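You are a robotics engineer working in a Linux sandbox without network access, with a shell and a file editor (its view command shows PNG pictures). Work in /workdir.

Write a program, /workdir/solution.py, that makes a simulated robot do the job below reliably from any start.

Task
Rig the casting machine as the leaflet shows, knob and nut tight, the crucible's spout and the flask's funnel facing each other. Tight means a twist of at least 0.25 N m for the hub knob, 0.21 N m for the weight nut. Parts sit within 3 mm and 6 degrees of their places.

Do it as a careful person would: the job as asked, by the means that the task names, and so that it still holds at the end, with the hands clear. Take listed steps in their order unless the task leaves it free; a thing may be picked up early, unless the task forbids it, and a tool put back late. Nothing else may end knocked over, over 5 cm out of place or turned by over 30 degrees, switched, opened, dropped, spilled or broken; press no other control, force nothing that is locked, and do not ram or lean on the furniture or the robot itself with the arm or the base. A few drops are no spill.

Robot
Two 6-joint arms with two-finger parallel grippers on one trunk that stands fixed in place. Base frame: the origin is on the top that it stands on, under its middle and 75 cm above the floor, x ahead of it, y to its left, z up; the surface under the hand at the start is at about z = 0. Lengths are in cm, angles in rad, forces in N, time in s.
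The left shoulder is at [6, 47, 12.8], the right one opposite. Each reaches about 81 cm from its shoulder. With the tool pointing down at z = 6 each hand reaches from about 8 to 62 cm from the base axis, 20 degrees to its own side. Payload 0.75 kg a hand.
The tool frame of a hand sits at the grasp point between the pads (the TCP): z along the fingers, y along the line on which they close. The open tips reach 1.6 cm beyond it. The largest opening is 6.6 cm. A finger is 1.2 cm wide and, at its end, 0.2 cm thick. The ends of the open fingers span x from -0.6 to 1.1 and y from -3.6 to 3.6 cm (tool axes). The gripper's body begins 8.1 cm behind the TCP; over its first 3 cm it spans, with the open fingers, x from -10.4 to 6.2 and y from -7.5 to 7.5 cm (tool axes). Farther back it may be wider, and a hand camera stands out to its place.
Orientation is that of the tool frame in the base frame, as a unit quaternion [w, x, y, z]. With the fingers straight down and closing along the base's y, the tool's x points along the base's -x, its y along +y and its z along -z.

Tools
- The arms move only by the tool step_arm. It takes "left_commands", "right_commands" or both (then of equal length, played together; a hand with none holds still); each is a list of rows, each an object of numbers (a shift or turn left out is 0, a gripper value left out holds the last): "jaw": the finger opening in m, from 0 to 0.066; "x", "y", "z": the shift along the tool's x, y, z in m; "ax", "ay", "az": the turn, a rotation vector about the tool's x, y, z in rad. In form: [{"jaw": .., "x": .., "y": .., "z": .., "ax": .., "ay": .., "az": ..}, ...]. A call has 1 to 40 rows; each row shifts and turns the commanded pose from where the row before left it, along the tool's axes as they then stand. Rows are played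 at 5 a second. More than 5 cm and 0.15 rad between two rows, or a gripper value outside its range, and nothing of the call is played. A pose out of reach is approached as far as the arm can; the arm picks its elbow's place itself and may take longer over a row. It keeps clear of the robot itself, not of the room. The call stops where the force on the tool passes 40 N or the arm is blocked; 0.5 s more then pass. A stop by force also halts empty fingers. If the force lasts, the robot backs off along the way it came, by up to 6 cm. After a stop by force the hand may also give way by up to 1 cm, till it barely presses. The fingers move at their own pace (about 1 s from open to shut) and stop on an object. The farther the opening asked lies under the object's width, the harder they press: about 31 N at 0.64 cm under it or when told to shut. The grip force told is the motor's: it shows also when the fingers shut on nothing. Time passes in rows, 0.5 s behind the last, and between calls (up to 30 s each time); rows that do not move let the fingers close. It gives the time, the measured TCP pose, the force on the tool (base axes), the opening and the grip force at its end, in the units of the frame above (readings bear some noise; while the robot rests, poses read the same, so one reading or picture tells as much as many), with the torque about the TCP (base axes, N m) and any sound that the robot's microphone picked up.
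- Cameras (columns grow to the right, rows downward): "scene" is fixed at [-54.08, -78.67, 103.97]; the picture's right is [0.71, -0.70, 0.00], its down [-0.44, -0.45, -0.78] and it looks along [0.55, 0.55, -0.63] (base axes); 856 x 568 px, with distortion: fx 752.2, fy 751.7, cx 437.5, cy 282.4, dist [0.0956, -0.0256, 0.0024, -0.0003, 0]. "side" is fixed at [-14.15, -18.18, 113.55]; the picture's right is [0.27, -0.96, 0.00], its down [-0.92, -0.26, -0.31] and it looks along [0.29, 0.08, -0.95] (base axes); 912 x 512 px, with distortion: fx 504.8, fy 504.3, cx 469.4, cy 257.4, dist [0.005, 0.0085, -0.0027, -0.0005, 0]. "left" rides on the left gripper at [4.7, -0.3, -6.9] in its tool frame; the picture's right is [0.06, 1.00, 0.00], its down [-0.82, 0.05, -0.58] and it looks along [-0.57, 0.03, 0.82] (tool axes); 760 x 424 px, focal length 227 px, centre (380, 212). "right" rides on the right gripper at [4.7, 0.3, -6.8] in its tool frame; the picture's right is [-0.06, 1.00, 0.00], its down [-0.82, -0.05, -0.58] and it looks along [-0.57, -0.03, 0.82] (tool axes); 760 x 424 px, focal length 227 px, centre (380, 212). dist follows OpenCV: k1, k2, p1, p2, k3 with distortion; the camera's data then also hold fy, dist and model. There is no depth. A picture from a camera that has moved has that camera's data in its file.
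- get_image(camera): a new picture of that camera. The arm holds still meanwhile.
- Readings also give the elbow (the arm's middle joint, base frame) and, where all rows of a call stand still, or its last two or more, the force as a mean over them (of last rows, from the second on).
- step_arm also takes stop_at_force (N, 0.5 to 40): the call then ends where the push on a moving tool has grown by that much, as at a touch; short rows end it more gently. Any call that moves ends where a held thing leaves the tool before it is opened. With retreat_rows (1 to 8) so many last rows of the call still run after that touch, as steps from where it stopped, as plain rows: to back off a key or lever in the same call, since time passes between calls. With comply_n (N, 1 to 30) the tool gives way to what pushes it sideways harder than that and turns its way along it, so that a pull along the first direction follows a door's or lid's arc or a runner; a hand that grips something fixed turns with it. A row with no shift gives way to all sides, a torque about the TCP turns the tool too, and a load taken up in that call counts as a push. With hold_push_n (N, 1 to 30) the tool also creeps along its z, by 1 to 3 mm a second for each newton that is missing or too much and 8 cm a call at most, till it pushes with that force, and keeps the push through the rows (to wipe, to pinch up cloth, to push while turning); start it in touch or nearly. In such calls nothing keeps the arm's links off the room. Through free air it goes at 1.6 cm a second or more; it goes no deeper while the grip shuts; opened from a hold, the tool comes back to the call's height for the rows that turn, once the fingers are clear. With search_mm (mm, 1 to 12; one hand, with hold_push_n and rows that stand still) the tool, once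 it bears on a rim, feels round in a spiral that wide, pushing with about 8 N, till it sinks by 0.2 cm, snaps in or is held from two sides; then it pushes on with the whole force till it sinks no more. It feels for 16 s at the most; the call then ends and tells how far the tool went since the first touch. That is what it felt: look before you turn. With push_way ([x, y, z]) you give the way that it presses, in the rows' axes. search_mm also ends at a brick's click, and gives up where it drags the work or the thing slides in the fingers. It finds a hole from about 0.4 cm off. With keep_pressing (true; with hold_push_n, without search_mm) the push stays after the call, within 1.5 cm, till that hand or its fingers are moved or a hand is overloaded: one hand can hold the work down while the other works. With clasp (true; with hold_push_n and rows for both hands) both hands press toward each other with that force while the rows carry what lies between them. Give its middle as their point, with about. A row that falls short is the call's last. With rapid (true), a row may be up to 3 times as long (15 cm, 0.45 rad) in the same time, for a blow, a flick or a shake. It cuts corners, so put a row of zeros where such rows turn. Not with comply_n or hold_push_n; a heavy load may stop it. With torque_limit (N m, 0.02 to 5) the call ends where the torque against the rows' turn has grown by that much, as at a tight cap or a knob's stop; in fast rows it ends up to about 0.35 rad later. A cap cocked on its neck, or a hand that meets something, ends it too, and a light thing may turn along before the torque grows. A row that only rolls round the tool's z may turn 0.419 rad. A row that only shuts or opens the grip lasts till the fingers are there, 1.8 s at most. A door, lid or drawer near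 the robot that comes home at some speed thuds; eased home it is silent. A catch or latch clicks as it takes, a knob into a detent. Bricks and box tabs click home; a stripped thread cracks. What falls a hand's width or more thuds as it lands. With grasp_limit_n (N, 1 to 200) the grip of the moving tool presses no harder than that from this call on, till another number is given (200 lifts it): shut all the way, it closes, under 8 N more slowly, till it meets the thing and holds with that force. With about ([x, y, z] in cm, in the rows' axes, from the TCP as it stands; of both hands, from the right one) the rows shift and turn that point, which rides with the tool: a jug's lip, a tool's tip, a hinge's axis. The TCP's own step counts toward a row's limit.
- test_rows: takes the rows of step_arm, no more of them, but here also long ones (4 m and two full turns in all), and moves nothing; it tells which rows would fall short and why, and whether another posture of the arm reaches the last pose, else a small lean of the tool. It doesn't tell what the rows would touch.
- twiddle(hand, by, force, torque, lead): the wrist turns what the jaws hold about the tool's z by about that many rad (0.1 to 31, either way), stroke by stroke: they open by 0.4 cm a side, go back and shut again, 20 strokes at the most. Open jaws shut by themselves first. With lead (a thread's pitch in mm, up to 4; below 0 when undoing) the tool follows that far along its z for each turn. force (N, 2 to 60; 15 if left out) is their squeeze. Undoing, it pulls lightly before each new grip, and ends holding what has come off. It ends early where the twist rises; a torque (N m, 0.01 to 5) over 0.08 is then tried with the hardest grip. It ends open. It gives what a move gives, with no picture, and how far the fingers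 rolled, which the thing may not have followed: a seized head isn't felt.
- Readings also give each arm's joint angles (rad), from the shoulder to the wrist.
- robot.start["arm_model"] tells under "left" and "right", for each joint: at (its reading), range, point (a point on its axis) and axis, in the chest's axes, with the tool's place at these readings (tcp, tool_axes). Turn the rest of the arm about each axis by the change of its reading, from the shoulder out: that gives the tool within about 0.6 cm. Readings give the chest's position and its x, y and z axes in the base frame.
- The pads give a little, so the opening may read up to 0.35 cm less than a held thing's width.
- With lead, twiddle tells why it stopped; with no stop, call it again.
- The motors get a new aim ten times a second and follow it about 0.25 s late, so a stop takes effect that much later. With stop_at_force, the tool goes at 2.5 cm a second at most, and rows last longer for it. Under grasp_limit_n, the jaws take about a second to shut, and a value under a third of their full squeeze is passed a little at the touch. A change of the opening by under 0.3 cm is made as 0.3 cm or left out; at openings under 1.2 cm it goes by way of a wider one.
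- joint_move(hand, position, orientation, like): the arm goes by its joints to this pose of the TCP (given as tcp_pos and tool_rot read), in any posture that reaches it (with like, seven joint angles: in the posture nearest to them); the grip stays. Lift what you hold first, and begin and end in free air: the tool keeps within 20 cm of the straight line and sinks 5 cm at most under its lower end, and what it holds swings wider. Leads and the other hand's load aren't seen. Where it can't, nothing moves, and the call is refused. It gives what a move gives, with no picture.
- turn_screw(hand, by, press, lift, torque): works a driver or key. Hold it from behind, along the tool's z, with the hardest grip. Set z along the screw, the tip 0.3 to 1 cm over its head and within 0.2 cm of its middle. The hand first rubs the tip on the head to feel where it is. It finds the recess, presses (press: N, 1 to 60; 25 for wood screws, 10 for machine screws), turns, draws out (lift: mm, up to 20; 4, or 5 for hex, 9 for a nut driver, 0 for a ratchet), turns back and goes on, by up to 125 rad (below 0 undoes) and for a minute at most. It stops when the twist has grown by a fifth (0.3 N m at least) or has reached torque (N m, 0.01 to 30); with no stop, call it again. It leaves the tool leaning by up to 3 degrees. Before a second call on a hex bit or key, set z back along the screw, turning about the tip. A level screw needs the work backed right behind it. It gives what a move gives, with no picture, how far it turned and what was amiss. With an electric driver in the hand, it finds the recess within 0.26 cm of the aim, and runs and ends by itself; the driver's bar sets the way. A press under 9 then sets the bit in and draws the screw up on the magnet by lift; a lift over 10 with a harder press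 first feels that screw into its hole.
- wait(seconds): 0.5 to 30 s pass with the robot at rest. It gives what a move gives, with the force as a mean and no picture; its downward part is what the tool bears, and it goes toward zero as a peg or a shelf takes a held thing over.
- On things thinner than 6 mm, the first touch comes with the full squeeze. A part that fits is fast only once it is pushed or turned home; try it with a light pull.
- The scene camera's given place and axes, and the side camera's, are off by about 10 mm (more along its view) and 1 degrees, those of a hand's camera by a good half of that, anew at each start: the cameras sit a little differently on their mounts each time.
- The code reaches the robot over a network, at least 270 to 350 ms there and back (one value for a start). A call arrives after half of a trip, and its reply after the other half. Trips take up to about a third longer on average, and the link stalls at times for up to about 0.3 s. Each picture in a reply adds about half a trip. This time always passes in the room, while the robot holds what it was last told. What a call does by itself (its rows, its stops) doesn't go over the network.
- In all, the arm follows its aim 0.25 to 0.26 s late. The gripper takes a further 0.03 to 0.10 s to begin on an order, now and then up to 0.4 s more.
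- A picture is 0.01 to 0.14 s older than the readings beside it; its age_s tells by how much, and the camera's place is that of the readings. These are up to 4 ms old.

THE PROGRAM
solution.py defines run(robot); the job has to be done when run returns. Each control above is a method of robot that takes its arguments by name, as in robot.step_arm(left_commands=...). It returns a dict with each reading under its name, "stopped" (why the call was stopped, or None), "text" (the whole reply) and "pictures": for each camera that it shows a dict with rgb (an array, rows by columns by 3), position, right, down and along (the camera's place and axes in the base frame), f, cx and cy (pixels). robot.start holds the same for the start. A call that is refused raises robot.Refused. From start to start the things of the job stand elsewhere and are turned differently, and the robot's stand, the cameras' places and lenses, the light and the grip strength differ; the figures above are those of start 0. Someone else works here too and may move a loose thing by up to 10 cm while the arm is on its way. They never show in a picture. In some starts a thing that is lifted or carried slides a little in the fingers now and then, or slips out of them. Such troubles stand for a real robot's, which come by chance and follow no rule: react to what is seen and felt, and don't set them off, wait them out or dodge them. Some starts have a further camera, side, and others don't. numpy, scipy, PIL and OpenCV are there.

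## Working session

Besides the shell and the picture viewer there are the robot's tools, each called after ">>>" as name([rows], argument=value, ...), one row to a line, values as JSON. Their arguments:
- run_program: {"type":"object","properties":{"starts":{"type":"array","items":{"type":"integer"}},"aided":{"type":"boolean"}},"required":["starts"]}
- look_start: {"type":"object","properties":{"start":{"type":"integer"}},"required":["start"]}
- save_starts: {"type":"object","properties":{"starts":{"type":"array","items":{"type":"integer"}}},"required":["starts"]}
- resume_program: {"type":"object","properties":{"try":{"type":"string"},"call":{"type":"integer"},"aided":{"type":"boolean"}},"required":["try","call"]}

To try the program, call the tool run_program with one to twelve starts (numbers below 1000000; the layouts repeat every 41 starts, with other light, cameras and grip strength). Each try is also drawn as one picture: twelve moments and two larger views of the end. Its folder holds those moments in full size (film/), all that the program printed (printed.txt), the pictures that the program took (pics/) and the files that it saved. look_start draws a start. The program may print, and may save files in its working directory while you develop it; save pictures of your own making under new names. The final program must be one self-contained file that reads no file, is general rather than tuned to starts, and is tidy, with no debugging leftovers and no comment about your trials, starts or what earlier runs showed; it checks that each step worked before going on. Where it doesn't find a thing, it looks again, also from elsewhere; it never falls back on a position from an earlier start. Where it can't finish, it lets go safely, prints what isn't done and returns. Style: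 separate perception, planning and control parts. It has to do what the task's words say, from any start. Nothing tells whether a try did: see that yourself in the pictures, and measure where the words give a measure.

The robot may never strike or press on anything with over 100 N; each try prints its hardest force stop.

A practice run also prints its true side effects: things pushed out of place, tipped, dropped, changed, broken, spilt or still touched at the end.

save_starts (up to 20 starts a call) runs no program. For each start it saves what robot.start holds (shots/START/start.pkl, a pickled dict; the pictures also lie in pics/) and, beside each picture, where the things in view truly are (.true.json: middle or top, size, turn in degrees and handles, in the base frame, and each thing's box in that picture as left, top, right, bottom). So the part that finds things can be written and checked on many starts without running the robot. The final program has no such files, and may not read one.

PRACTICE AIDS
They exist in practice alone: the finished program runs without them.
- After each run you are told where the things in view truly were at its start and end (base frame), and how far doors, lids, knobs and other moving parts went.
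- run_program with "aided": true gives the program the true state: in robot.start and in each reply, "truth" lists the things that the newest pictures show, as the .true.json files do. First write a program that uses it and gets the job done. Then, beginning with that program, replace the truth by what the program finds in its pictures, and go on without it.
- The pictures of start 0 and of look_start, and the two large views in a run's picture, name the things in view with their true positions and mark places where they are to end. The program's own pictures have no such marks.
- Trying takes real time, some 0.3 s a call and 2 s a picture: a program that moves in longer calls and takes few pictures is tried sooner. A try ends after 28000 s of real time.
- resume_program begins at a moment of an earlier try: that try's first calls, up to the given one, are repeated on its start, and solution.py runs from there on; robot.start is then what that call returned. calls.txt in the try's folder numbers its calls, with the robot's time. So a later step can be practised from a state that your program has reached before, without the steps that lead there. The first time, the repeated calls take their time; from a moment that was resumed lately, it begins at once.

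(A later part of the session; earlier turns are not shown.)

```bash
cd /workdir && cat src/l_plan.py src/p_arm.py
```

```text
# ======================================================================================
# Planning
# ======================================================================================

TURNS = np.arange(24) * np.pi / 12
PITCHES, ROLLS = np.radians(np.array(list(itertools.product((0, -7, 7, -14, 14), (0, -15, 15, -28, 28, -37, 37, -44, 44)))).T[::-1])
UNFIT = 1e3


class Grip:
    """The ways to hold a kind of part: a table of tool poses in its frame, by lean and by turn.

    The pads meet the part at the point at, with the tips staying at the height floor or over it.
    They lie square on it at the given turns (in steps of TURNS, and opposite to them) and with no
    roll; at the turns askew, or rolled by up to roll, they hold it well enough to set it down
    elsewhere. From standoff farther back the tips are clear of it.
    """

    def __init__(self, kind, at, floor, width, turns=range(12), askew=(), roll=0.0, standoff=2.5, squeeze=200):
        self.kind, self.at, self.width, self.standoff, self.squeeze = kind, np.array(at, float), width, standoff, squeeze
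        self.opening = min(width + 1.2, 6.6)
        self.costs = np.add.outer(np.where(abs(ROLLS) > roll, UNFIT, 25 * abs(ROLLS)),
                                  [0 if i % 12 in turns else 7 if i % 12 in askew else UNFIT for i in range(len(TURNS))])
        self.square = self.costs == 0
        self.poses = np.array([[pose(self.at, turn(angle * Z)) @ grasp for angle in TURNS]
                               for grasp in map(self.grasp, PITCHES, ROLLS, itertools.repeat(self.at[2] - floor))])

    def grasp(self, pitch, roll, depth):
        depth -= 0.53 * abs(np.sin(pitch)) + self.opening / 2 * abs(np.sin(roll))
        inset = np.clip(depth / np.cos(pitch), 0.2, 1.6)
        contact = pose(max(0.0, inset * np.cos(pitch) - depth) * Z, FINGERS_DOWN @ turn(roll * X) @ turn(pitch * Y))
        return contact @ pose([-PAD, 0, inset - 1.6])


GRIPS = {grip.kind: grip for grip in (
    Grip(BAR, (BAR_BALANCE, 0, 0.7), 0.2, 3.6, turns=[0], roll=0.13),
    Grip(WASHER, (0, 0, 0.5), 0.2, 3.0),
    Grip(KNOB, (0, 0, 1.5), 0.35, 4.0, standoff=3.0),
    Grip(WEIGHT, (0, 0, 0.8), 0.3, 4.6),
    Grip(NUT, (0, 0, 1.1), 0.25, 3.0),
    Grip(CARRIAGE, (0, 0, 0.6), 0.2, 4.8, turns=[0, 6], askew=[1, 5, 7, 11], standoff=2.8),
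    Grip(CRADLE, (0, 0, 1.6), 0.6, 5.2, turns=[0], askew=[1, 11], roll=0.25, standoff=3.2),
    Grip(FLASK, (0, 0, 0), -0.6, 5.0, turns=[0], roll=0.25, standoff=4.2),
    Grip(CRUCIBLE, (0, 0, 3.65), 2.5, 4.85, turns=[0, 1, 2, 10, 11], askew=[3, 9], roll=0.13, squeeze=15),
    Grip(ROD, (0, 0, 9.2), 8.3, 1.4, standoff=2.8))}


class Step:
    """One step of the leaflet: a part goes down to a place on its carrier, and meets it entry above that.

    twist is the torque that makes it tight, shove the way that it is pushed last, and nose the angle
    by which its hole has to lead on the way down lest it lock.
    """

    def __init__(self, kind, carrier, place, entry, twist=0.0, shove=0.0, nose=0.0):
        self.kind, self.carrier, self.place, self.entry = kind, carrier, np.array(place, float), entry
        self.twist, self.shove, self.nose = twist, shove, nose
        self.period = 2 * np.pi if kind is FLASK else kind.period

    def target(self, carrier, angle=0.0):
        return carrier @ pose(self.place, turn(angle * Z))


def on_spindle(kind, z, **more):
    return Step(kind, BASE, (0, 0, z), SPINDLE_TOP - z, **more)


def on_stud(kind, z, **more):
    return Step(kind, BAR, (STUD, 0, z), STUD_TOP - z, **more)


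STEPS = [on_spindle(BAR, HUB_TOP, nose=0.008),
         on_spindle(WASHER, HUB_TOP + BAR_THICKNESS),
         on_spindle(KNOB, HUB_TOP + BAR_THICKNESS + 0.8, twist=0.25),
         *(on_stud(WEIGHT, BAR_THICKNESS + 1.4 * i) for i in range(WEIGHT.count)),
         on_stud(NUT, BAR_THICKNESS + 1.4 * WEIGHT.count, twist=0.21),
         Step(CARRIAGE, BAR, (CARRIAGE_AT, 0, BAR_THICKNESS), 0.8),
         Step(CRADLE, BAR, (CRADLE_AT, 0, BAR_THICKNESS), 0.8),
         Step(FLASK, BAR, (PLATE_AT - 0.03 - FLASK_END, 0, BAR_THICKNESS + 3.62), 0.5, shove=0.55),
         Step(CRUCIBLE, BAR, (CARRIAGE_AT, 0, BAR_THICKNESS + 0.9), 0.9),
         Step(ROD, BASE, (*SOCKET, 1.0), SOCKET_TOP - 1.0)]


def shortfall(gap, wanted):
    return np.maximum(wanted - gap, 0)


def backed(tools, by):
    """Tool poses drawn back along their own axes."""
    return tools @ pose(-by * Z)


def lifted(tools, by):
    return pose(by * Z) @ tools


def grasp_costs(kins, grip, where, obstacles, rise, wanted):
    """How awkward it is for each arm to hold a part at where in the wanted ways, to let go and to lift it by rise."""
    tools = where @ grip.poses
    stages = tools, backed(tools, grip.standoff), lifted(tools, rise)
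    leeway = np.array([np.min([kin.leeway(stage) for stage in stages], axis=0) for kin in kins])
    costs = np.where(wanted & (leeway > 0.1) & (tools[..., 2, 2] < -0.55), shortfall(leeway, 2.0), UNFIT)
    chosen = costs.min(axis=0) < UNFIT
    if chosen.any():
        tips, body = (np.min([shape.clearance(stage[chosen], obstacles) for stage in stages], axis=0)
                      for shape in (finger_sweep(grip.width, grip.opening), HAND))
        costs[:, chosen] += 2 * shortfall(tips, 0.5) + 40 * shortfall(tips, 0.08) + 2 * shortfall(body, 1.6) + 15 * shortfall(body, 0.5)
    return costs + 2 * np.arccos(np.clip(-tools[..., 2, 2], -1, 1)) ** 2


def by_turn(costs):
    """A table of grasp costs as it would be with the part turned by each of TURNS."""
    return np.array([np.roll(costs, -k, axis=2) for k in range(len(TURNS))])


def mount_costs(kins, step, target, obstacles):
    """grasp_costs at a step's place, each way of holding taking the best of the turns at which the part fits there.

    Also gives that turn.
    """
    grip = GRIPS[step.kind]
    wanted = grip.square & (PITCHES * step.twist == 0)[:, None]
    costs = grasp_costs(kins, grip, target, obstacles, step.entry + 2.0, wanted) + (abs(np.sign(PITCHES)) + 4 * PITCHES ** 2)[:, None]
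    if step.twist:
        costs += np.array([0.3 * shortfall(kin.wrist_angles(target @ grip.poses)[1], 0) for kin in kins])
    stride = max(1, round(step.period / TURNS[1]))
    options = by_turn(costs)[::stride]
    return options.min(axis=0), TURNS[::stride][options.argmin(axis=0)]


def least(costs):
    return tuple(map(int, np.unravel_index(np.argmin(costs), costs.shape)))


class Move:
    """One carry: an arm takes a thing in one way (lean, turn), and mounts it at an angle or sets it down at a spot."""

    def __init__(self, cost, thing, choice, angle=None, spot=None):
        self.cost, self.thing, self.choice, self.angle, self.spot = cost, thing, choice, angle, spot
        self.arm, self.way = choice[0], choice[1:]


class Planner:
    """Chooses which arm carries which part where."""

    RELAY = 4.0

    def __init__(self, scene):
        self.scene = scene
        self.setbacks = {kind: np.zeros((len(scene.eyes), len(PITCHES), len(TURNS))) for kind in PARTS}

    @property
    def kins(self):
        return [eye.kin for eye in self.scene.eyes]

    def target(self, step, angle=0.0):
        bar = self.scene.mounted.get(STEPS[0])
        carrier = self.scene.base.pose if step.carrier is BASE else bar.pose if bar else self.target(STEPS[0])
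        return step.target(carrier, angle)

    def future(self, until=None):
        """The bodies that will have been mounted before a step, or at the end."""
        steps = STEPS[:STEPS.index(until)] if until else STEPS
        return [(step.kind.shape, self.target(step)) for step in steps if step not in self.scene.mounted]

    def pick_costs(self, thing, obstacles):
        grip = GRIPS[thing.kind]
        return grasp_costs(self.kins, grip, thing.pose, obstacles, 3.0, grip.costs < UNFIT) + grip.costs + self.setbacks[thing.kind]

    def choose(self, step):
        """The next carry on the way to a step."""
        moves = []
        for thing in self.scene.loose(step.kind):
            obstacles = self.scene.obstacles(but=thing)
            picks = self.pick_costs(thing, obstacles)
            mounts, angles = mount_costs(self.kins, step, self.target(step), obstacles)
            choice = least(picks + mounts)
            moves.append(Move((picks + mounts)[choice], thing, choice, angle=angles[choice]))
            if moves[-1].cost > picks.min() + mounts.min() + self.RELAY:
                moves.append(self.relay(thing, picks, mounts))
        return min(moves, key=lambda move: move.cost)

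    def spots(self, thing, obstacles, arms):
        """Free spots on the table for a thing, within reach of the given arms; the handiest first."""
        top = cv2.erode(self.scene.top.astype(np.uint8), np.ones((25, 25))) > 0
        spots = np.pad(Plan.SPOTS[::5, ::5][top[::5, ::5]], ((0, 0), (0, 1)))
        room = cKDTree(obstacles.data[:, :2]).query(spots[:, :2])[0] - thing.kind.patch[1] / 2
        tools = np.array([[tool_pose(spot + 5 * Z, heading(spot - kin.shoulder)) for spot in spots] for kin in self.kins])
        leeway = np.min([self.kins[arm].leeway(tools[arm]) for arm in arms], axis=0)
        costs = (shortfall(room, 7) + 10 * shortfall(room, 2.5) + 2 * shortfall(leeway, 4) + 0.3 * shortfall(spots[:, 0], 18)
                 + 0.02 * np.linalg.norm(spots - thing.core, axis=1))
        for _ in range(6):
            yield spots[np.argmin(costs)]
            costs[np.linalg.norm(spots - spots[np.argmin(costs)], axis=1) < 5] = np.inf

    def relay(self, thing, picks, onward):
        """The best carry to a free spot, given the costs of the picks here and of what follows a pick there."""
        grip, obstacles, moves = GRIPS[thing.kind], self.scene.obstacles(thing, self.future()), []
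        level = pose(-grip.at * [1, 1, 0] - thing.shape.lowest(np.eye(3)) * Z)
        leans = np.any(picks < picks.min() + 3, axis=(0, 2)) | np.any(onward < onward.min() + 3, axis=(0, 2))
        for spot in self.spots(thing, obstacles, {least(picks)[0], least(onward)[0]}):
            places = np.array([pose(spot, turn(angle * Z)) @ level for angle in TURNS])
            there = by_turn(grasp_costs(self.kins, grip, places[0], obstacles, 3.0, leans[:, None]))
            room = thing.shape.clearance(lifted(places, 1.5), obstacles)
            first, second = picks + there, (there + onward).min(axis=(1, 2, 3)) + 20 * shortfall(room, 1.4)
            k = np.argmin(first.min(axis=(1, 2, 3)) + second)
            moves.append(Move(first[k].min() + second[k] + self.RELAY, thing, least(first[k]), spot=places[k]))
        return min(moves, key=lambda move: move.cost)


def viewpoints(eye, point, obstacles, toward=None):
    """Tool poses from which the hand camera sees a point from nearby, the best first.

    With toward they see it at a slant, from that way or from the opposite one.
    """
    ahead = (7, 10) if toward is not None else (-1, 4)
    tools = np.array([tool_pose(point + turn(yaw * Z) @ [-by, side, up], yaw) for yaw in TURNS for by in ahead
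                      for side in (-8, 0, 8) for up in (7, 11, 16)])
    tools = tools[eye.kin.leeway(tools) > 0.5]
    if len(tools):
        room = np.min([shape.clearance(tools, obstacles) for shape in (HAND, finger_sweep(0.0, 7.0))], axis=0)
        sights = (tools @ eye.mount)[:, :3, 3] - point
        seen = np.einsum("ni,nij->nj", -unit(sights), tools[:, :3, :3])
        behind = (np.arctan2(-seen[:, 0], seen[:, 2]) > 0.4) & (abs(seen[:, 1]) > 0.1)
        costs = 0.1 * np.linalg.norm(sights, axis=1) + (0 if toward is None else 8 * shortfall(abs(unit(sights) @ toward), 0.65))
        return [tools[i] for i in np.argsort(costs) if room[i] > 2.5 and not behind[i]]
    return []


def pulled_in(kin, tool, margin=0.5):
    """The pose, drawn toward or pushed away from the shoulder until the arm reaches it; None if it never does."""
    tool = shifted(tool, shortfall((kin.wrist(tool) - kin.shoulder) @ kin.outward, margin + 0.1) * kin.outward)
    out = unit(np.cross(kin.outward, np.cross(kin.wrist(tool) - kin.shoulder, kin.outward)) * [1, 1, 0]
               if (kin.wrist(tool) - kin.shoulder) @ kin.outward < 3 else (kin.wrist(tool) - kin.shoulder) * [1, 1, 0])
    for by in sorted(np.arange(-25, 15, 0.5), key=abs):
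        if kin.leeway(shifted(tool, by * out)) >= margin:
            return shifted(tool, by * out)
    return None


def route(kin, start, goal, obstacles, gap, load=None):
    """The shortest of some ways between two poses that keeps the hand and its load (shape, pose) clear."""
    bodies = [(HAND, np.eye(4)), (finger_sweep(0.0, float(np.ceil(gap))), np.eye(4))] + ([load] if load else [])

    def room(poses):
        return np.min([shape.clearance(poses @ local, obstacles) for shape, local in bodies], axis=0)

    wanted = min(2.5, *(room(np.array([start, goal])) - 0.05))
    best, best_cost = None, np.inf
    for height, radius in [(None, None)] + [(h, r) for h in (12, 16, 20, 24, 28) for r in (None, 40, 30)]:
        stops = [pulled_in(kin, lifted(end, max(height - end[2, 3], 0)), min(0.5, kin.leeway(end)))
                 for end in (start, goal)] if height else []
        if any(stop is None for stop in stops):
            continue
        if radius:
            middle = kin.path(*stops, 3.0, 0.1)
            middle = middle[len(middle) // 2]
            out = (kin.wrist(middle) - kin.shoulder) * [1, 1, 0]
            stops.insert(1, shifted(middle, radius * unit(out) - out))
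        legs = zip([start] + stops, stops + [goal])
        poses = np.array([t for a, b in legs if np.abs(a - b).max() > 1e-3 for t in kin.path(a, b, 2.5, 0.105)] or [goal])
        ends = np.min([np.linalg.norm(poses[:, :3, 3] - end[:3, 3], axis=1) for end in (start, goal)], axis=0)
        cost = (shortfall(room(poses), np.minimum(wanted + 0.25 * ends, 2.5)).max()
                + 5 * shortfall(kin.leeway(poses), min(0, kin.leeway(start))).max())
        if cost < best_cost - 0.05:
            best, best_cost = poses, cost
        if cost == 0:
            break
    return best, best_cost


# ======================================================================================
# Control
# ======================================================================================

class Trouble(Exception):
    """Something did not go as planned."""


class Arm:
    """Moves one arm, making up for the sag and the friction of its soft joints.

    Each joint trails its motor's aim by an amount that depends on the way it last moved, so
    the aim is led by that amount.
    """

    OPEN, PLAY, RUN_UP = 6.6, 0.001, 0.007

    def __init__(self, robot, side):
        self.robot, self.side = robot, side
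        self.model = Kinematics(robot.start, side)
        self.read(robot.start)
        self.ways = np.zeros(6)
        self.aim = self.q + self.lead(self.q)
        picture = robot.start["pictures"][side]
        axes = Rotation.from_matrix(np.column_stack([picture[key] for key in ("right", "down", "along")])).as_matrix()
        self.eye = Eye(self.model, inverse(self.model.forward(self.q)[0]) @ pose(picture["position"], axes))

    @property
    def kin(self):
        return self.eye.kin

    @property
    def tool(self):
        return self.kin.forward(self.q)[0]

    def picture(self):
        return self.robot.get_image(camera=self.side)["pictures"][self.side]

    def read(self, reply):
        """Notes the readings; the joints read coarsely, so the tool's position serves to refine them."""
        self.reply = reply
        q = np.array(reply[self.side + "_joint angles"])[Kinematics.JOINTS]
        tool, slopes = self.model.forward(q)
        slopes, rest = slopes[:3], reply[self.side + "_tcp_pos"] - tool[:3, 3]
        self.q = q + slopes.T @ np.linalg.solve(slopes @ slopes.T + 80 * np.eye(3), rest)
        self.gap = reply[self.side + "_finger_gap"]
        self.force = np.array(reply.get(self.side + "_mean force", reply[self.side + "_contact_force"]))

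    def lead(self, q):
        """How far each motor's aim leads its joint."""
        load = np.clip(q[1] + 0.15, -0.3, 0.6)
        sag = np.array([0, -13 - 11 * load, -7, 0, -3, 0])
        return 1e-3 * (sag + self.ways * np.array([4.5, 7 + 8 * load, 7, 2.2, 2.0, 6.0]))

    def joints_along(self, poses):
        return list(itertools.accumulate(poses, lambda q, t: self.kin.solve(t, q), initial=self.q))[1:]

    def aims_for(self, postures):
        """The aims that lead the joints through the postures; notes the way that each joint last turns in them."""
        mark = self.aim - self.lead(self.q)
        for q in postures:
            self.ways = np.where((abs(q - mark) > self.PLAY) & ((q - mark) * self.ways <= 0), np.sign(q - mark), self.ways)
            mark = np.where((q - mark) * self.ways > 0, q, mark)
            yield q + self.lead(q)

    @staticmethod
    def rows(step):
        """A step in the tool's frame as rows that are short enough."""
        shift, rotvec = step[:3, 3], rotvec_of(step)
        count = int(max(np.linalg.norm(shift) / 4.8, np.linalg.norm(rotvec) / 0.148)) + 1
        return [dict(zip(("x", "y", "z", "ax", "ay", "az"),
                         map(float, np.r_[turn(-rotvec * i / count) @ shift / 100, rotvec] / count)))
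                for i in range(count)]

    def send(self, aims, gap=None, rest=4, **options):
        """Gives the motors their aims one after the other; tells why that ended early, if it did."""
        aims = [self.aim, *aims]
        poses = [self.model.forward(aim)[0] for aim in aims]
        rows = [row for a, b in zip(poses, poses[1:]) for row in self.rows(inverse(a) @ b)] or [{}]
        if gap is not None:
            rows[0]["jaw"] = float(min(gap, self.OPEN)) / 100
        rows = [row or {"x": 0.0} for row in rows + [{}] * rest]
        for first in range(0, len(rows), 40):
            self.read(self.robot.step_arm(**{self.side + "_commands": rows[first:first + 40]}, **options))
            if self.reply["stopped"] or "out of reach" in self.reply["text"]:
                self.aim, self.ways = self.q, np.zeros(6)
                return self.reply["stopped"] or "out of reach"
        self.aim = aims[-1]
        return ""

    def follow(self, postures, gap=None, rest=4, touching=False):
        """Leads the joints through the postures; if they end in free air, that tells where the motors aim."""
        stop = self.send(list(self.aims_for(postures)), gap, rest)
        if stop:
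            raise Trouble("the %s arm was held up (%s)" % (self.side, stop))
        if not touching:
            self.aim = self.q + self.lead(self.q)

    def relax(self):
        """Aims the motors at where the joints are, so that the tool pushes no more."""
        self.ways = np.zeros(6)
        self.send([self.q + self.lead(self.q)], rest=2)

    def move(self, goal, step=3.0, **options):
        """Moves the tool along a straight line, at step cm a row."""
        self.follow(self.joints_along(self.kin.path(self.tool, goal, step, 0.105)), **options)

    def approach(self, goal, start, **options):
        """Comes to goal slowly by way of start, so that each joint arrives from the same side every time."""
        first = self.joints_along(self.kin.path(self.tool, start, 1.5, 0.105))
        last = self.kin.solve(goal, first[-1])
        swept = last - first[-1]
        ways = np.where(swept < -self.PLAY / 2, -1, 1)
        extra = ways * shortfall(ways * swept, self.RUN_UP)
        count = int(np.linalg.norm(goal[:3, 3] - start[:3, 3]) / 0.8) + 3
        shares = 1 - np.linspace(1, 0, count + 1) ** 1.5
        line = self.joints_along([nudged(start, s * difference(goal, start)) for s in shares])
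        self.follow(first[:-1] + [line[0] - extra] + [q - (1 - s) * extra for q, s in zip(line, shares)], **options)

    def push(self, aims, rest=2):
        """Sends aims as they are."""
        stop = self.send(aims, rest=rest)
        if stop:
            raise Trouble("the %s arm was held up (%s)" % (self.side, stop))

    def shake(self):
        """Swings the tool a little to and fro in several directions, by the wrist alone."""
        roll, nod = 0.012 * np.eye(6)[3] / np.sin(self.kin.wrist_angles(self.tool)[0]), 0.012 * np.eye(6)[4]
        self.push([self.aim + share * way for way in (nod, roll, 0.7 * (nod + roll), 0.7 * (nod - roll))
                   for share in (0.5, 1, 0.5, 0, -0.5, -1, -0.5, 0)])

    def dipped(self, q, depth):
        """The posture in which the shoulder alone has lowered the tool by depth."""
        return q - np.eye(6)[1] * depth / self.kin.forward(q)[1][2, 1]
```

```bash
cd /workdir && cat src/q_hand.py src/r_job.py x_dev.py build.py lg.sh replay.py pv.py
```

```text
class Hand(Arm):
    """What one arm does with the parts; load is the thing that it holds, and hold that thing's pose in the tool's frame."""

    SWEEP = 2.65

    def __init__(self, robot, side):
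        super().__init__(robot, side)
        self.scene, self.load, self.hold, self.hold_known = None, None, None, False
        self.sign, self.parked = (1 if side == "left" else -1), False

    def look(self):
        """Takes a shot, and finds in it how the load lies in the fingers."""
        shot = Shot(self.picture(), self.eye, self.q, round(self.gap, 1))
        if self.load:
            self.check_grip()
            fit = fit_held(shot, self.load.shape, self.hold, self.hold_known)
            if fit.support < 0.35:
                raise Trouble("the %s does not show in the fingers" % self.load.kind.name)
            self.hold, self.hold_known, self.load.pose = fit.pose, True, shot.tool @ fit.pose
            shot.blockers.append((self.load.shape, inverse(self.eye.mount) @ self.hold))
        return shot

    def check_grip(self):
        if not -0.9 < self.gap - GRIPS[self.load.kind].width < 0.55:
            raise Trouble("the fingers do not hold the %s squarely" % self.load.kind.name)

    def grip(self, squeeze=200):
        self.send([], 0.0, 2, grasp_limit_n=squeeze)

    def open(self, gap):
        self.send([], gap, 2)

    def travel(self, goal, gap=None):
        """Goes to a pose by a way that keeps clear of everything known."""
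        if goal is None:
            raise Trouble("the %s arm does not reach that far" % self.side)
        load = (self.load.shape, self.hold) if self.load else None
        poses, risk = route(self.kin, self.tool, goal, self.scene.obstacles(self.load), max(self.gap, gap or 0), load)
        D("travel", len(poses), "risk %.2f" % risk, goal[:3, 3])
        if risk > 2.0:
            raise Trouble("the %s arm has no free way" % self.side)
        self.parked = False
        self.follow(self.joints_along(poses), gap)

    def park(self):
        if not self.parked:
            self.travel(tool_pose([28, 45 * self.sign, 30], 0), self.OPEN)
            self.parked = True

    def withdraw(self, by):
        """Draws the tool back along its axis, as far as the arm's reach allows."""
        for distance in np.arange(by, 0, -0.5):
            if self.kin.leeway(backed(self.tool, distance)) > min(0.1, self.kin.leeway(self.tool)):
                return self.move(backed(self.tool, distance), step=1.2)

    def pick(self, thing, way):
        """Looks at a thing twice on the way down to it, takes it and lifts it; tells whether it was there."""
        grip = GRIPS[thing.kind]

        def grasp(back=0.0):
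            return backed(thing.pose @ grip.poses[way], back)

        self.travel(pulled_in(self.kin, grasp(grip.standoff + 5)), grip.opening)
        if not fit_loose(self.scene, thing, self.look(), 0.8):
            return False
        self.approach(grasp(grip.standoff), grasp(grip.standoff + 1))
        if not fit_loose(self.scene, thing, self.look(), 0.3):
            return False
        self.approach(grasp(), grasp(grip.standoff))
        D("at grasp", mmdeg(difference(self.tool, grasp())), state(self))
        self.load, self.hold, self.hold_known = thing, inverse(self.tool) @ thing.pose @ np.eye(4), False
        self.hold[1, 3] -= apply(self.hold, grip.at)[1]
        self.grip(grip.squeeze)
        D("closed", state(self))
        self.check_grip()
        self.move(lifted(self.tool, 3.0), step=0.8)
        self.look()
        return True

    def carry(self, where):
        """The tool's pose that has the load at where."""
        return where @ inverse(self.hold)

    def press(self, start, way, farthest, force=4.5):
        """Goes a way from a pose, in short stages, until it meets a force."""
        free = self.force @ way
        for stage in np.array_split(np.arange(0.1, farthest + 0.1, 0.1), max(1, round(farthest / 0.35))):
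            self.follow(self.joints_along([shifted(start, gone * way) for gone in stage]), rest=3, touching=True)
            behind = stage[-1] - (self.tool[:3, 3] - start[:3, 3]) @ way
            D("  press %.2f behind %.2f" % (stage[-1], behind), mmdeg(difference(self.tool, start)), state(self))
            if behind > 0.9 or behind > 0.15 and free - self.force @ way > force:
                return

    def steer(self, goal, force, guided=False):
        """Lowers the load to a point by the shoulder, in steps so small that no joint trembles; tells whether it met a force.

        Unless something guides the load, the wrist keeps it over that point.
        """
        free, slack = self.force[2], (self.tool @ self.hold)[2, 3] - goal[2] + 0.8
        for count in range(60):
            tool, jacobian = self.kin.forward(self.q)
            lever = tool[:3, :3] @ self.hold[:3, 3]
            miss = (goal - tool[:3, 3] - lever) * [not guided, not guided, 1]
            D("  steer", np.round(10 * miss, 1), state(self))
            if miss[2] > -0.02 or self.force[2] - free > force or slack < 0:
                break
            down = 0.1 * (np.linalg.norm(miss[:2]) < 0.04 + 0.001 * count or miss[2] > -0.3)
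            change, slack = np.zeros(6), slack - down
            change[[1, 3, 4]] = np.linalg.solve((carried(lever) @ jacobian)[:3, [1, 3, 4]],
                                                np.r_[np.clip(0.6 * miss[:2], -0.08, 0.08), -down])
            self.push([self.aim + change / 2, self.aim + change])
        return miss[2] <= -0.02

    def let_go(self):
        grip, self.load.pose, self.load = GRIPS[self.load.kind], self.tool @ self.hold, None
        self.relax()
        self.open(grip.opening)
        self.withdraw(grip.standoff + 1.5)

    def set_down(self, where):
        """Stands the load on the table."""
        self.travel(self.carry(lifted(where, 2.0)))
        self.look()
        self.approach(self.carry(lifted(where, 0.8)), self.carry(lifted(where, 1.6)))
        self.press(self.tool, -Z, self.tool[2, 3] - self.carry(where)[2, 3] + 0.7, force=3.0)
        self.let_go()

    def sight(self, shaky=False):
        """Takes a shot and finds the machine in it."""
        shot = self.look()
        if not fit_machine(self.scene, shot, shaky):
            raise Trouble("the machine does not show")
        return shot

    def enter(self, step, target):
        """Brings the load over its place by eye, and lowers it until it is guided; target() gives that place."""
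        def over(height):
            return lifted(target() @ pose(-step.shove * X), step.entry + height)

        for height in (1.2, 0.65, 0.65, 0.65):
            goal = self.carry(over(height))
            self.approach(goal, self.kin.forward(self.dipped(self.kin.solve(goal, self.q), -0.7))[0])
            self.sight()
            miss = difference(over(0.6), self.load.pose) * [1, 1, 1, 1, 1, step.period > 0]
            D("hover", mmdeg(miss), state(self))
            if np.all(abs(miss) < [0.25, 0.25, 0.35, 0.015, 0.015, 0.015]):
                break
        if self.steer(over(-0.4)[:3, 3], 2.5):
            D("touched", mmdeg(difference(self.tool @ self.hold, over(0))), state(self))
            self.shake()
            self.steer(over(-0.4)[:3, 3], 1.5, guided=True)
        self.sight()
        D("entered", mmdeg(difference(self.load.pose, over(0))), state(self))
        return self.load.pose[2, 3] < over(-0.15)[2, 3] and angle_between(self.load.pose[:3, 2], target()[:3, 2]) < 0.1

    def seat(self, step, target):
        """Slides the load down to its place, and tells whether it got there; a threaded one goes as far as its thread."""
        for attempt in range(6):
            place = target() @ pose(-step.shove * X, turn(-step.nose * Y))
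            place = pose([*place[:2, 3], self.load.pose[2, 3]], place[:3, :3])
            self.relax()
            if attempt:
                self.move(self.carry(lifted(place, 0.1)), step=0.1, touching=True)
                self.ways[1] = 1
                self.push([self.aim + (self.q + self.lead(self.q) - self.aim) * np.eye(6)[1]])
                if self.steer(place[:3, 3] - 0.4 * Z, 3.0, guided=True):
                    self.shake()
                D("shaken", mmdeg(difference(self.tool @ self.hold, target())), state(self))
                place[2, 3] = (self.tool @ self.hold)[2, 3]
                self.relax()
            self.press(self.carry(place), -Z, place[2, 3] - target()[2, 3] + 0.7)
            self.sight()
            D("lowered", mmdeg(difference(self.load.pose, target())), state(self))
            if self.load.pose[2, 3] - target()[2, 3] < (step.entry - 0.25 if step.twist else 0.25):
                return True
        return False

    def mount(self, step, target):
        """Brings the load to its place and lets go of it there."""
        self.travel(pulled_in(self.kin, self.carry(lifted(target() @ pose(-3 * step.shove * X), step.entry + 3.0)), 0.2))
        self.sight()
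        for _ in range(6):
            if self.enter(step, target) and self.seat(step, target):
                break
            self.move(self.carry(lifted(self.load.pose, target()[2, 3] + step.entry + 1.5 - self.load.pose[2, 3])), step=0.6)
            self.sight()
        else:
            raise Trouble("the %s does not go onto its place" % step.kind.name)
        if step.shove:
            self.relax()
            self.press(self.tool, target()[:3, 0], step.shove + 0.7, force=5.0)
        if step.twist:
            self.screw(step, target)
        self.let_go()

    def rolling(self, axis, angle, pace, sink=0.0):
        """The postures in which the tool turns clockwise about a body's z axis, pace a row, and sinks along it."""
        shares = np.linspace(0, 1, int(abs(angle) / pace) + 2)[1:]
        return self.joints_along([axis @ pose(-s * sink * Z, turn(-s * angle * Z)) @ inverse(axis) @ self.tool for s in shares])

    def regrip(self, step, target, roll):
        """Lets go of a threaded part, rolls the wrist back to an angle, and takes the part anew by eye."""
        part, grip, self.load = self.load, GRIPS[step.kind], None

        def grasp():
            place = lifted(target(), max(part.pose[2, 3] - target()[2, 3], 0.0)) @ grip.poses[0, 0]
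            return target() @ pose(rotation=turn(heading(self.tool[:3, 0]) * Z - heading(place[:3, 0]) * Z)) @ inverse(target()) @ place

        self.open(grip.opening + 0.3)
        self.move(backed(grasp(), 0.3), step=0.5, rest=3)
        self.follow(self.rolling(target(), self.q[5] - roll, 0.12))
        shot = self.sight(shaky=True)
        if not fit_mounted(self.scene, part, shot, lifted(target(), part.pose[2, 3] - target()[2, 3])):
            raise Trouble("the %s does not show on its thread" % step.kind.name)
        self.approach(grasp(), backed(grasp(), 0.6))
        D("regrip height %.2f" % (part.pose[2, 3] - target()[2, 3]), mmdeg(difference(self.tool, grasp())))
        self.load, self.hold = part, inverse(self.tool) @ part.pose
        self.grip()
        self.check_grip()

    def twist(self, target, angle, pace, torque):
        """Turns a threaded part on by an angle; tells whether its torque grew by so much on the way."""
        postures = self.rolling(target(), angle, pace, THREAD * angle)
        stop = self.send(list(self.aims_for(postures)), rest=0, torque_limit=torque)
        D("twist", state(self), stop, mmdeg(difference(self.tool, self.kin.forward(postures[-1])[0])))
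        if stop and "torque" not in stop:
            raise Trouble("the %s arm was held up (%s)" % (self.side, stop))
        return bool(stop)

    def screw(self, step, target):
        """Runs a threaded part down its thread stroke by stroke, and tightens it."""
        for _ in range(20):
            roll = self.q[5]
            met = self.twist(target, roll + self.SWEEP, 0.12, 0.12)
            self.load.pose = lifted(self.load.pose, -THREAD * (roll - self.q[5]))
            seated = met and self.load.pose[2, 3] - target()[2, 3] < 0.2
            self.regrip(step, target, np.clip(self.q[5] + 0.5, -1, 2.0) if seated else self.SWEEP)
            if seated:
                break
        else:
            raise Trouble("the %s does not run down its thread" % step.kind.name)
        for margin in (0.1, 0.1, 0.07, 0.05, 0.03, 0.03):
            if self.twist(target, 0.6, 0.03, step.twist + margin):
                return
            self.regrip(step, target, np.clip(self.q[5] + 0.5, -1, 2.0))
        raise Trouble("the %s does not get tight" % step.kind.name)


# ======================================================================================
# The job
# ======================================================================================

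SURVEY = [(33, 22, 24, 0, 0), (35, 26, 23, 0, 0.45), (30, 10, 23, -90, 0.1), (30, 30, 24, -80, -0.1),
          (25, 12, 24, -170, 0.0), (17, 20, 23, -175, 0.3), (31, 30, 24, 90, 0.0), (32, 46, 24, 85, 0.25)]
ANY_TILT = [0, 0.35, 0.7, 1.1, 1.57]


class Job:
    """Surveys the table, and then works through the leaflet's steps."""

    def __init__(self, robot):
        self.hands = [Hand(robot, side) for side in ("left", "right")]
        self.scene = Scene([hand.eye for hand in self.hands])
        self.planner = Planner(self.scene)
        for hand in self.hands:
            hand.scene = self.scene

    def take(self, arm):
        """Gives one hand the room."""
        self.hands[1 - arm].park()
        return self.hands[arm]

    def survey(self):
        scene, shots = self.scene, []
        for arm in (0, 1):
            hand, pictures = self.take(arm), []
            for x, y, z, yaw, nod in SURVEY:
                hand.travel(tool_pose([x, hand.sign * y, z], hand.sign * np.radians(yaw)) @ pose(rotation=turn(-nod * Y)), hand.OPEN)
                pictures.append((hand.picture(), hand.q))
            hand.eye.find_mount([picture for picture, _ in pictures], hand.gap)
            shots += [Shot(picture, hand.eye, q, hand.OPEN) for picture, q in pictures]
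            hand.eye.find_table_tint(shots[-len(SURVEY):])
        if not scene.find_base(shots):
            raise Trouble("the machine's base does not show")
        scene.find_top(shots)
        for attempt in range(3):
            if not scene.find_parts(shots, scene.missing(), ANY_TILT if attempt else ANY_TILT[:2]) and attempt:
                break
            scene.refine(shots)
        scene.heights = clutter(shots, scene.things, scene.top)
        D("missing", [kind.name for kind in scene.missing()])

    def views_of(self, point, count, toward=None):
        """Takes shots of a point from different sides."""
        obstacles, taken = self.scene.obstacles(), []
        options = [viewpoints(hand.eye, point, obstacles, toward) for hand in self.hands]
        arm = max((0, 1), key=lambda i: min(len(options[i]), 60) + 5 * (not self.hands[i].parked))
        hand = self.take(arm)
        for tool in options[arm]:
            camera = (tool @ hand.eye.mount)[:3, 3]
            if len(taken) < count and all(np.linalg.norm(camera - other) > 7 for other in taken):
                taken.append(camera)
                hand.travel(tool, hand.OPEN)
                yield hand.look()

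    def search(self, kind, around):
        """Looks for a thing that is no longer where it was."""
        shots = list(self.views_of(around * [1, 1, 0] + 6 * Z, 4))
        self.scene.find_parts(shots, [kind], ANY_TILT, np.linalg.norm(Plan.SPOTS - around[:2], axis=2) < 25)
        D("search", kind.name, [thing.pose[:3, 3] for thing in self.scene.loose(kind)])

    def tell_ends(self, flask):
        for shot in self.views_of(flask.core, 4, flask.pose[:3, 0]):
            if not fit_loose(self.scene, flask, shot, 0.8):
                return self.lose(flask)
            if find_funnel(self.scene, flask, shot):
                flask.ends_known = True
                return

    def lose(self, thing):
        D("lost", thing.kind.name)
        self.scene.things.remove(thing)
        self.search(thing.kind, thing.core)

    def advance(self, step):
        """Makes one carry toward a step."""
        scene = self.scene
        for thing in scene.loose(step.kind):
            if not thing.ends_known:
                return self.tell_ends(thing)
        move = self.planner.choose(step)
        D("=====", step.kind.name, "cost %.1f" % move.cost, move.choice, move.angle, None if move.spot is None else move.spot[:3, 3], move.thing.pose[:3, 3], "tilt %.2f" % tilt(move.thing.pose))
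        if move.cost > 60:
            raise Trouble("the %s cannot be reached" % step.kind.name)
        hand, thing = self.take(move.arm), move.thing
        if not hand.pick(thing, move.way):
            return self.lose(thing)
        if move.spot is not None:
            return hand.set_down(move.spot)

        def target():
            return self.planner.target(step, move.angle)

        hand.mount(step, target)
        shown = fit_mounted(scene, thing, hand.sight(shaky=len(scene.mounted) < 3), target())
        off = difference(thing.pose, target())
        D("placed", step.kind.name, mmdeg(off), TRUTH(thing))
        if shown and np.linalg.norm(off[:3]) < 0.3 and np.linalg.norm(off[3:6 if step.period else 5]) < 0.09:
            scene.mounted[step] = thing

    def work(self):
        self.survey()
        for step in STEPS:
            for _ in range(5):
                if step not in self.scene.mounted:
                    self.advance(step)
            if step not in self.scene.mounted:
                raise Trouble("not done")
        for hand in self.hands:
            hand.park()


def main(robot):
    Job(robot).work()
import pickle, time, os, traceback, sys
np.set_printoptions(precision=2,suppress=True,linewidth=170)
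class EndOfRecord(BaseException): pass
def records(folder):
    with open(folder+'/record.pkl','rb') as f:
        while True:
            try: yield pickle.load(f)
            except EOFError: return
class Refused(Exception): pass
class Proxy:
    """records the replies; can replay the first calls of an earlier record"""
    def __init__(self,robot,folder=None,upto=10**9,record=True):
        self.robot=robot; self.n=0; self.upto=upto if folder else 0; self.truth={}; self.last=None
        self.Refused=robot.Refused if robot else Refused
        self.old=records(folder) if folder else None
        self.start=next(self.old) if folder else dict(robot.start)
        self.f=open('record.pkl','wb') if record else None
        self.save(self.start); self.note(self.start)
    def save(self,x):
        if self.f: pickle.dump(x,self.f); self.f.flush()
    def note(self,r):
        self.last=r
        if r.get('truth'): self.truth=r['truth']
    def __getattr__(self,name):
        def call(**kw):
            self.n+=1
            if self.n<=self.upto:
                try: oname,okw,r=next(self.old)
                except StopIteration: raise EndOfRecord()
                if oname!=name: print('REPLAY MISMATCH',self.n,oname,name); raise EndOfRecord()
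            else:
                if self.robot is None: raise EndOfRecord()
                try: r=dict(getattr(self.robot,name)(**kw))
                except self.robot.Refused as e: r=dict(refused=str(e))
            self.save((name,kw,r))
            if 'refused' in r: raise self.Refused(r['refused'])
            self.note(r); return r
        return call
PROXY=None; LOGF=sys.stdout
def D(*a):
    if PROXY.n>=PROXY.upto or PROXY.robot is None: print('[%d]'%PROXY.n,*a,flush=True,file=LOGF)
def mmdeg(d): return np.round(d*[10,10,10,57.3,57.3,57.3],1)
def run(robot):
    global PROXY,LOGF
    LOGF=open('log.txt','w')
    cfg=open('/workdir/resume.txt').read().split() if os.path.exists('/workdir/resume.txt') and 'arm_model' not in robot.start or robot.start['clock']>0.5 else []
    PROXY=Proxy(robot,'/workdir/runs/'+cfg[0],int(cfg[1])) if cfg else Proxy(robot)
    t0=time.process_time()
    try: main(PROXY)
    except Exception: traceback.print_exc(file=LOGF); print(traceback.format_exc()[-200:])
    import resource
    print('calls',PROXY.n,'cpu %.0f'%(time.process_time()-t0),'MB',resource.getrusage(0).ru_maxrss//1024)

def state(A): return 'gap %.2f/%.0f F %s Tz %.2f j5 %.2f'%(A.gap,A.reply[A.side+'_finger_force'],np.round(A.force,1),A.reply[A.side+'_ft_torque'][2],A.q[5])
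def TRUTH(thing):
    c=[t for t in PROXY.truth if thing.kind.name.split()[-1] == t['name'].split()[-1].replace('counter','')]
    if not c: return ''
    t=min(c,key=lambda t:np.linalg.norm(thing.middle-t['centre'])); return 'truth',t['centre'],t['yaw'],t['tilt']
import sys,glob
src=''.join(open(f).read() for f in sorted(glob.glob('/workdir/src/*.py')))
open('/workdir/lib.py','w').write(src+'\nD=mmdeg=state=TRUTH=lambda *a: None\n')
for f in sys.argv[1:]: src+='\n\n'+open(f).read()
open('/workdir/solution.py','w').write(src)
#!/bin/bash
# lg.sh RUN [pattern] : short log
grep -v -E "travel|  held|  machine|  press|  steer|  loose|  mounted|closed|at grasp|^ +(File|try|~|\^)|^    " runs/$1/log.txt | sed -E 's/ +/ /g; s/\[ /[/g; s/stopped in row ([0-9]+).*asked[^[]*/TORQUE(\1) /' | cut -c1-${2:-150}
# ./py replay.py RUN [upto] : runs solution.py offline on a record
import sys
src=open('/workdir/solution.py').read()
G={'__name__':'sol'}; exec(compile(src,'solution.py','exec'),G)
def play(run,upto=10**9):
    G['PROXY']=G['Proxy'](None,'/workdir/runs/'+run,upto,record=False)
    try: G['main'](G['PROXY'])
    except G['EndOfRecord'] as e:
        tb=e.__traceback__; fr=[]
        while tb: fr.append(tb.tb_frame); tb=tb.tb_next
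        return fr
if __name__=='__main__': play(sys.argv[1],*map(int,sys.argv[2:]))
# ./py pv.py RUN n1 n2 ... : crops of recorded pictures (turned upright)
import sys,pickle,cv2,numpy as np
def recs(run):
    out=[]
    with open('/workdir/runs/%s/record.pkl'%run,'rb') as f:
        while True:
            try: out.append(pickle.load(f))
            except EOFError: return out
if __name__=='__main__':
    R=recs(sys.argv[1]); ims=[]; w=int(sys.argv[2])
    for n in map(int,sys.argv[3:]):
        p=list(R[n][2]['pictures'].values())[0]['rgb'][:,:,::-1]
        h=min(424,int(w*0.8)); y0=int(np.clip(175-h//2,0,424-h))
        im=p[y0:y0+h,380-w//2:380+w//2][::-1,::-1]; im=cv2.resize(im,(500,int(500*h/w)),interpolation=cv2.INTER_CUBIC)
        cv2.putText(im,str(n),(5,20),0,0.6,(255,255,0),2); ims.append(im)
    while len(ims)%3: ims.append(ims[0]*0)
    cv2.imwrite('/tmp/m.png',np.vstack([np.hstack(ims[i:i+3]) for i in range(0,len(ims),3)]))
```

```bash
cd /workdir && ls runs/025_start10 runs/025_start11; awk '/stop rod cost/{f=1} f' runs/025_start10/log.txt | grep -v "  steer" | sed -E 's/ +/ /g' | cut -c1-200 | head -70; echo ------; awk '/carriage cost/{f=1} f' runs/025_start11/log.txt | sed -E 's/ +/ /g' | cut -c1-200 | head -50
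```

```text
runs/025_start10:
calls.txt
film
film.png
log.txt
pics
printed.txt
record.pkl
solution.py

runs/025_start11:
calls.txt
film
film.png
log.txt
pics
printed.txt
record.pkl
solution.py
[798] ===== stop rod cost 0.3 (0, 0, 0) 4.1887902047863905 None [45.78 37.12 1.01] tilt 0.00
[798] travel 21 risk 0.00 [ 28. -45. 30.]
[799] travel 10 risk 0.00 [46.13 37.07 18.71]
[801] loose stop rod sup 0.73 cov 1.00 n 77 [ 0.3 -0.5 -1.1 0.1 -0.1 -0. ]
[803] loose stop rod sup 0.67 cov 1.00 n 113 [0.5 0. 0.2 0. 0. 0. ]
[804] at grasp [-0.1 1.2 0.3 0.1 -0.1 -0.4] gap 2.59/0 F [0.5 0.5 0.6] Tz -0.05 j5 0.26
[805] closed gap 1.27/21 F [0.6 0. 1.9] Tz -0.05 j5 0.27
[807] held sup 0.64 n 112 [ 1.1 -0.7 -0.4 0.5 1.8 -0. ] moved 0.72 [-1.9 -0.8 -0.8 0.5 -0.3 0. ]
[807] travel 42 risk 0.03 [33.96 1.51 16.39]
[810] held sup 0.72 n 112 [-0.2 0.2 -0.2 -0.1 -0.1 -0. ] moved 0.73 [-0.1 0.2 -0.5 -0.1 -0.2 -0. ]
[810] machine 0.78 [(244, 0.48), (148, 0.13)] [-0.7 0.3 -0.1 0.3 -0.2 0. ] [-0. -0. -0. 0. 0. 0.]
[812] held sup 0.61 n 113 [ 0.2 0.2 0. -0.1 0.1 0. ] moved 0.66 [-39.5 -0. 0.5 -0.1 -26.5 -0.7]
[812] machine 0.73 [(231, 0.67), (133, 0.77)] [-0.1 -0.1 -0.1 0. -0. 0. ] [-0. -0. -0. -0. 0. -0.]
[812] hover [ 34.8 -21.1 -3.6 -13.6 -22.9 -0. ] gap 1.27/21 F [-0.8 1.9 -0.7] Tz -0.04 j5 -2.67
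[814] held sup 0.33 n 38 [ 0.4 -0.2 0.1 0.1 0.2 0. ] moved 0.69 [11.4 2.3 0.6 -1.1 9.5 -0.3]
[814] machine 0.82 [(154, 0.56), (197, 0.5)] [ 0.6 -0.2 0.2 -0.1 -0.1 -0.1] [ 0. 0. -0. 0. -0. 0.]
[814] hover [-7.7 6.5 -6.9 5.9 7.5 -0. ] gap 1.27/21 F [-0.1 0. 0.4] Tz -0.03 j5 -2.46
[816] held sup 0.68 n 72 [-0.2 -0.1 -0.1 0. -0.1 0. ] moved 0.73 [-36.4 0.9 -12.2 -0.3 -21.9 -0.4]
[816] machine 0.78 [(201, 0.6), (142, 0.57)] [-0.5 -0. 0. 0. 0.1 0.1] [ 0. 0. -0. -0. 0. 0.]
[816] hover [ 0.9 -0.4 1.2 -0.1 -0.3 0. ] gap 1.27/21 F [-0.4 0.5 0.1] Tz -0.01 j5 -2.58
[839] held sup 0.68 n 71 [-0.1 -0.4 -0. 0.3 -0.1 0.1] moved 0.68 [-0.3 -0.4 0.6 0.3 0. 0.2]
[839] machine 0.75 [(169, 0.68), (124, 0.74)] [ 0. -0.2 -0.1 0. -0.1 -0.1] [ 0. -0. -0. -0. 0. -0.]
[839] entered [-0.6 3.1 -6.6 1.6 0.2 -0.4] gap 1.27/21 F [-1. 1.7 -0.5] Tz 0.01 j5 -2.58
[841] press 0.40 behind 0.39 [ 2.8 -2.7 -0.1 -0.7 -0.9 0. ] gap 1.27/21 F [ 0.2 -0.4 6.1] Tz -0.02 j5 -2.56
[842] held sup 0.52 n 72 [-0.7 -0.8 -0.1 0.4 -0.5 0.1] moved 0.73 [-33.8 1. -12.3 -0.3 -20.9 -0.5]
[842] machine 0.73 [(175, 0.63), (121, 0.67)] [0.1 0.3 0.1 0.1 0. 0. ] [ 0. 0. -0. 0. -0. 0.]
[842] lowered [-26.9 13.6 19.6 9.7 17.1 0.6] gap 1.27/21 F [ 0.2 -0.4 6.1] Tz -0.02 j5 -2.56
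[847] shaken [-4.4 -3.1 14.1 0.4 -0. -0.6] gap 1.27/21 F [-0.8 0.7 0.4] Tz -0.01 j5 -2.20
[849] press 0.40 behind 0.06 [-3.3 -3.9 -3.4 -0.4 -0.1 -0.5] gap 1.27/22 F [-1.4 -0.5 0.7] Tz -0.03 j5 -2.18
[850] press 0.80 behind 0.12 [-2.7 -3.8 -6.8 -0.4 -0. -0.4] gap 1.27/21 F [-1.2 -0.4 0.7] Tz 0.00 j5 -2.18
[851] press 1.20 behind 0.11 [ -1.9 -3.8 -10.9 -0.4 -0.1 -0.5] gap 1.27/21 F [-0.9 -0.3 0.6] Tz -0.03 j5 -2.17
[852] press 1.60 behind 0.11 [ -0.9 -1.8 -14.9 -0.3 -0.1 -0.2] gap 1.27/21 F [-0.6 -0.3 0.6] Tz -0.02 j5 -2.15
[853] press 1.90 behind 0.16 [ -0.4 -1.9 -17.4 -0.4 -0.1 -0.3] gap 1.27/21 F [-0.4 -0.2 0.7] Tz 0.02 j5 -2.15
[854] press 2.20 behind 0.15 [ 0.3 -2.5 -20.5 -0.4 -0.2 -0.3] gap 1.27/20 F [-0.6 0.1 0.6] Tz 0.01 j5 -2.14
[855] held sup 0.75 n 42 [ 1.3 0.1 0.9 -0. 0.4 -0. ] moved 0.72 [23.3 -0.2 12.2 -0. 14.8 0.1]
[855] machine 0.71 [(131, 0.54), (117, 0.57)] [ 0.1 -0.8 0.5 -0.1 -0. -0. ] [-0. -0. -0. -0. -0. -0.]
[855] lowered [ 1.8 -3.3 -6.9 -0.5 -0.5 -0.3] gap 1.27/20 F [-0.6 0.1 0.6] Tz 0.01 j5 -2.14
[859] machine 0.75 [(193, 0.73), (188, 0.57)] [ 0.1 0.4 -0.2 0. 0.1 0.2] [-0. 0. -0. 0. -0. -0.]
[859] mounted [('0.41', array([-0.1, 0.4, 0.6, -0.3, -1.2, 0. ])), ('0.34', array([ 1.8, -3.1, -7. , -0.6, -0.8, -0.4])), ('0.35', array([-3.1, 1.7, -1.4, 0.3, 0.2, -0. ]))]
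[859] placed stop rod [-0.1 0.4 0.6 -0.3 -1.2 0. ] ('truth', [35.7, 1.7, 3.8], -117.0, 89)
[859] travel 42 risk 0.00 [28. 45. 30.]
------
[646] ===== carriage cost 2.5 (1, 2, 0) 0.0 None [ 11.93 -14.87 -0.12] tilt 0.00
[646] travel 15 risk 0.00 [28. 45. 30.]
[647] travel 17 risk 0.00 [ 14.27 -13.48 9.2 ]
[649] loose carriage sup 0.76 cov 0.97 n 364 [ 0.8 1.1 -0.2 -0.5 -0.1 0.1]
[651] loose carriage sup 0.74 cov 0.98 n 466 [ 0.1 0.3 1. -0.3 -0.9 -0.1]
[652] at grasp [ 0.4 -1.5 0.6 0.1 0.1 0.1] gap 5.97/0 F [0.1 0.1 0.8] Tz -0.04 j5 0.67
[653] closed gap 4.73/33 F [0.6 0.2 2.3] Tz -0.06 j5 0.66
[655] held sup 0.70 n 432 [-0.2 0.1 0. 0.1 -1.2 0.2] moved 0.70 [-0.2 0.1 0. 0.2 -1.2 0.2]
[655] travel 29 risk 0.00 [37.64 -6.11 13.03]
Traceback (most recent call last):
 File "solution.py", line 2111, in run
 try: main(PROXY)
 ~~~~^^^^^^^
 File "solution.py", line 2060, in main
 Job(robot).work()
 ~~~~~~~~~~~~~~~^^
 File "solution.py", line 2052, in work
 self.advance(step)
 ~~~~~~~~~~~~^^^^^^
 File "solution.py", line 2040, in advance
 hand.mount(step, target)
 ~~~~~~~~~~^^^^^^^^^^^^^^
 File "solution.py", line 1876, in mount
 self.travel(pulled_in(self.kin, self.carry(lifted(target() @ pose(-3 * step.shove * X), step.entry + 3.0)), 0.2))
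 ~~~~~~~~~~~^^^^^^^^^^^^^^^^^^^^^^^^^^^^^^^^^^^^^^^^^^^^^^^^^^^^^^^^^^^^^^^^^^^^^^^^^^^^^^^^^^^^^^^^^^^^^^^^^^^^^^
 File "solution.py", line 1739, in travel
 self.follow(self.joints_along(poses), gap)
 ~~~~~~~~~~~^^^^^^^^^^^^^^^^^^^^^^^^^^^^^^^
 File "solution.py", line 1655, in follow
 raise Trouble("the %s arm was held up (%s)" % (self.side, stop))
<run_path>.Trouble: the right arm was held up (stopped in row 13 (right hand): the held thing left the tool; the commanded pose is now the measured one)
```

View /workdir/start0/pics/000_scene.png

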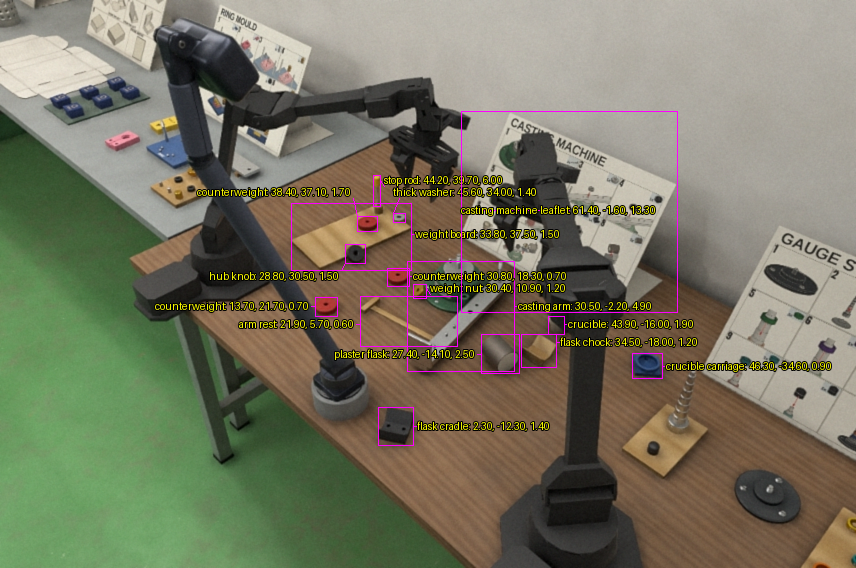

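```bash
cd /workdir && ./py pv.py 025_start10 420 803 807 810 812 814 816 839 855 859
```

```text
(no output)
```

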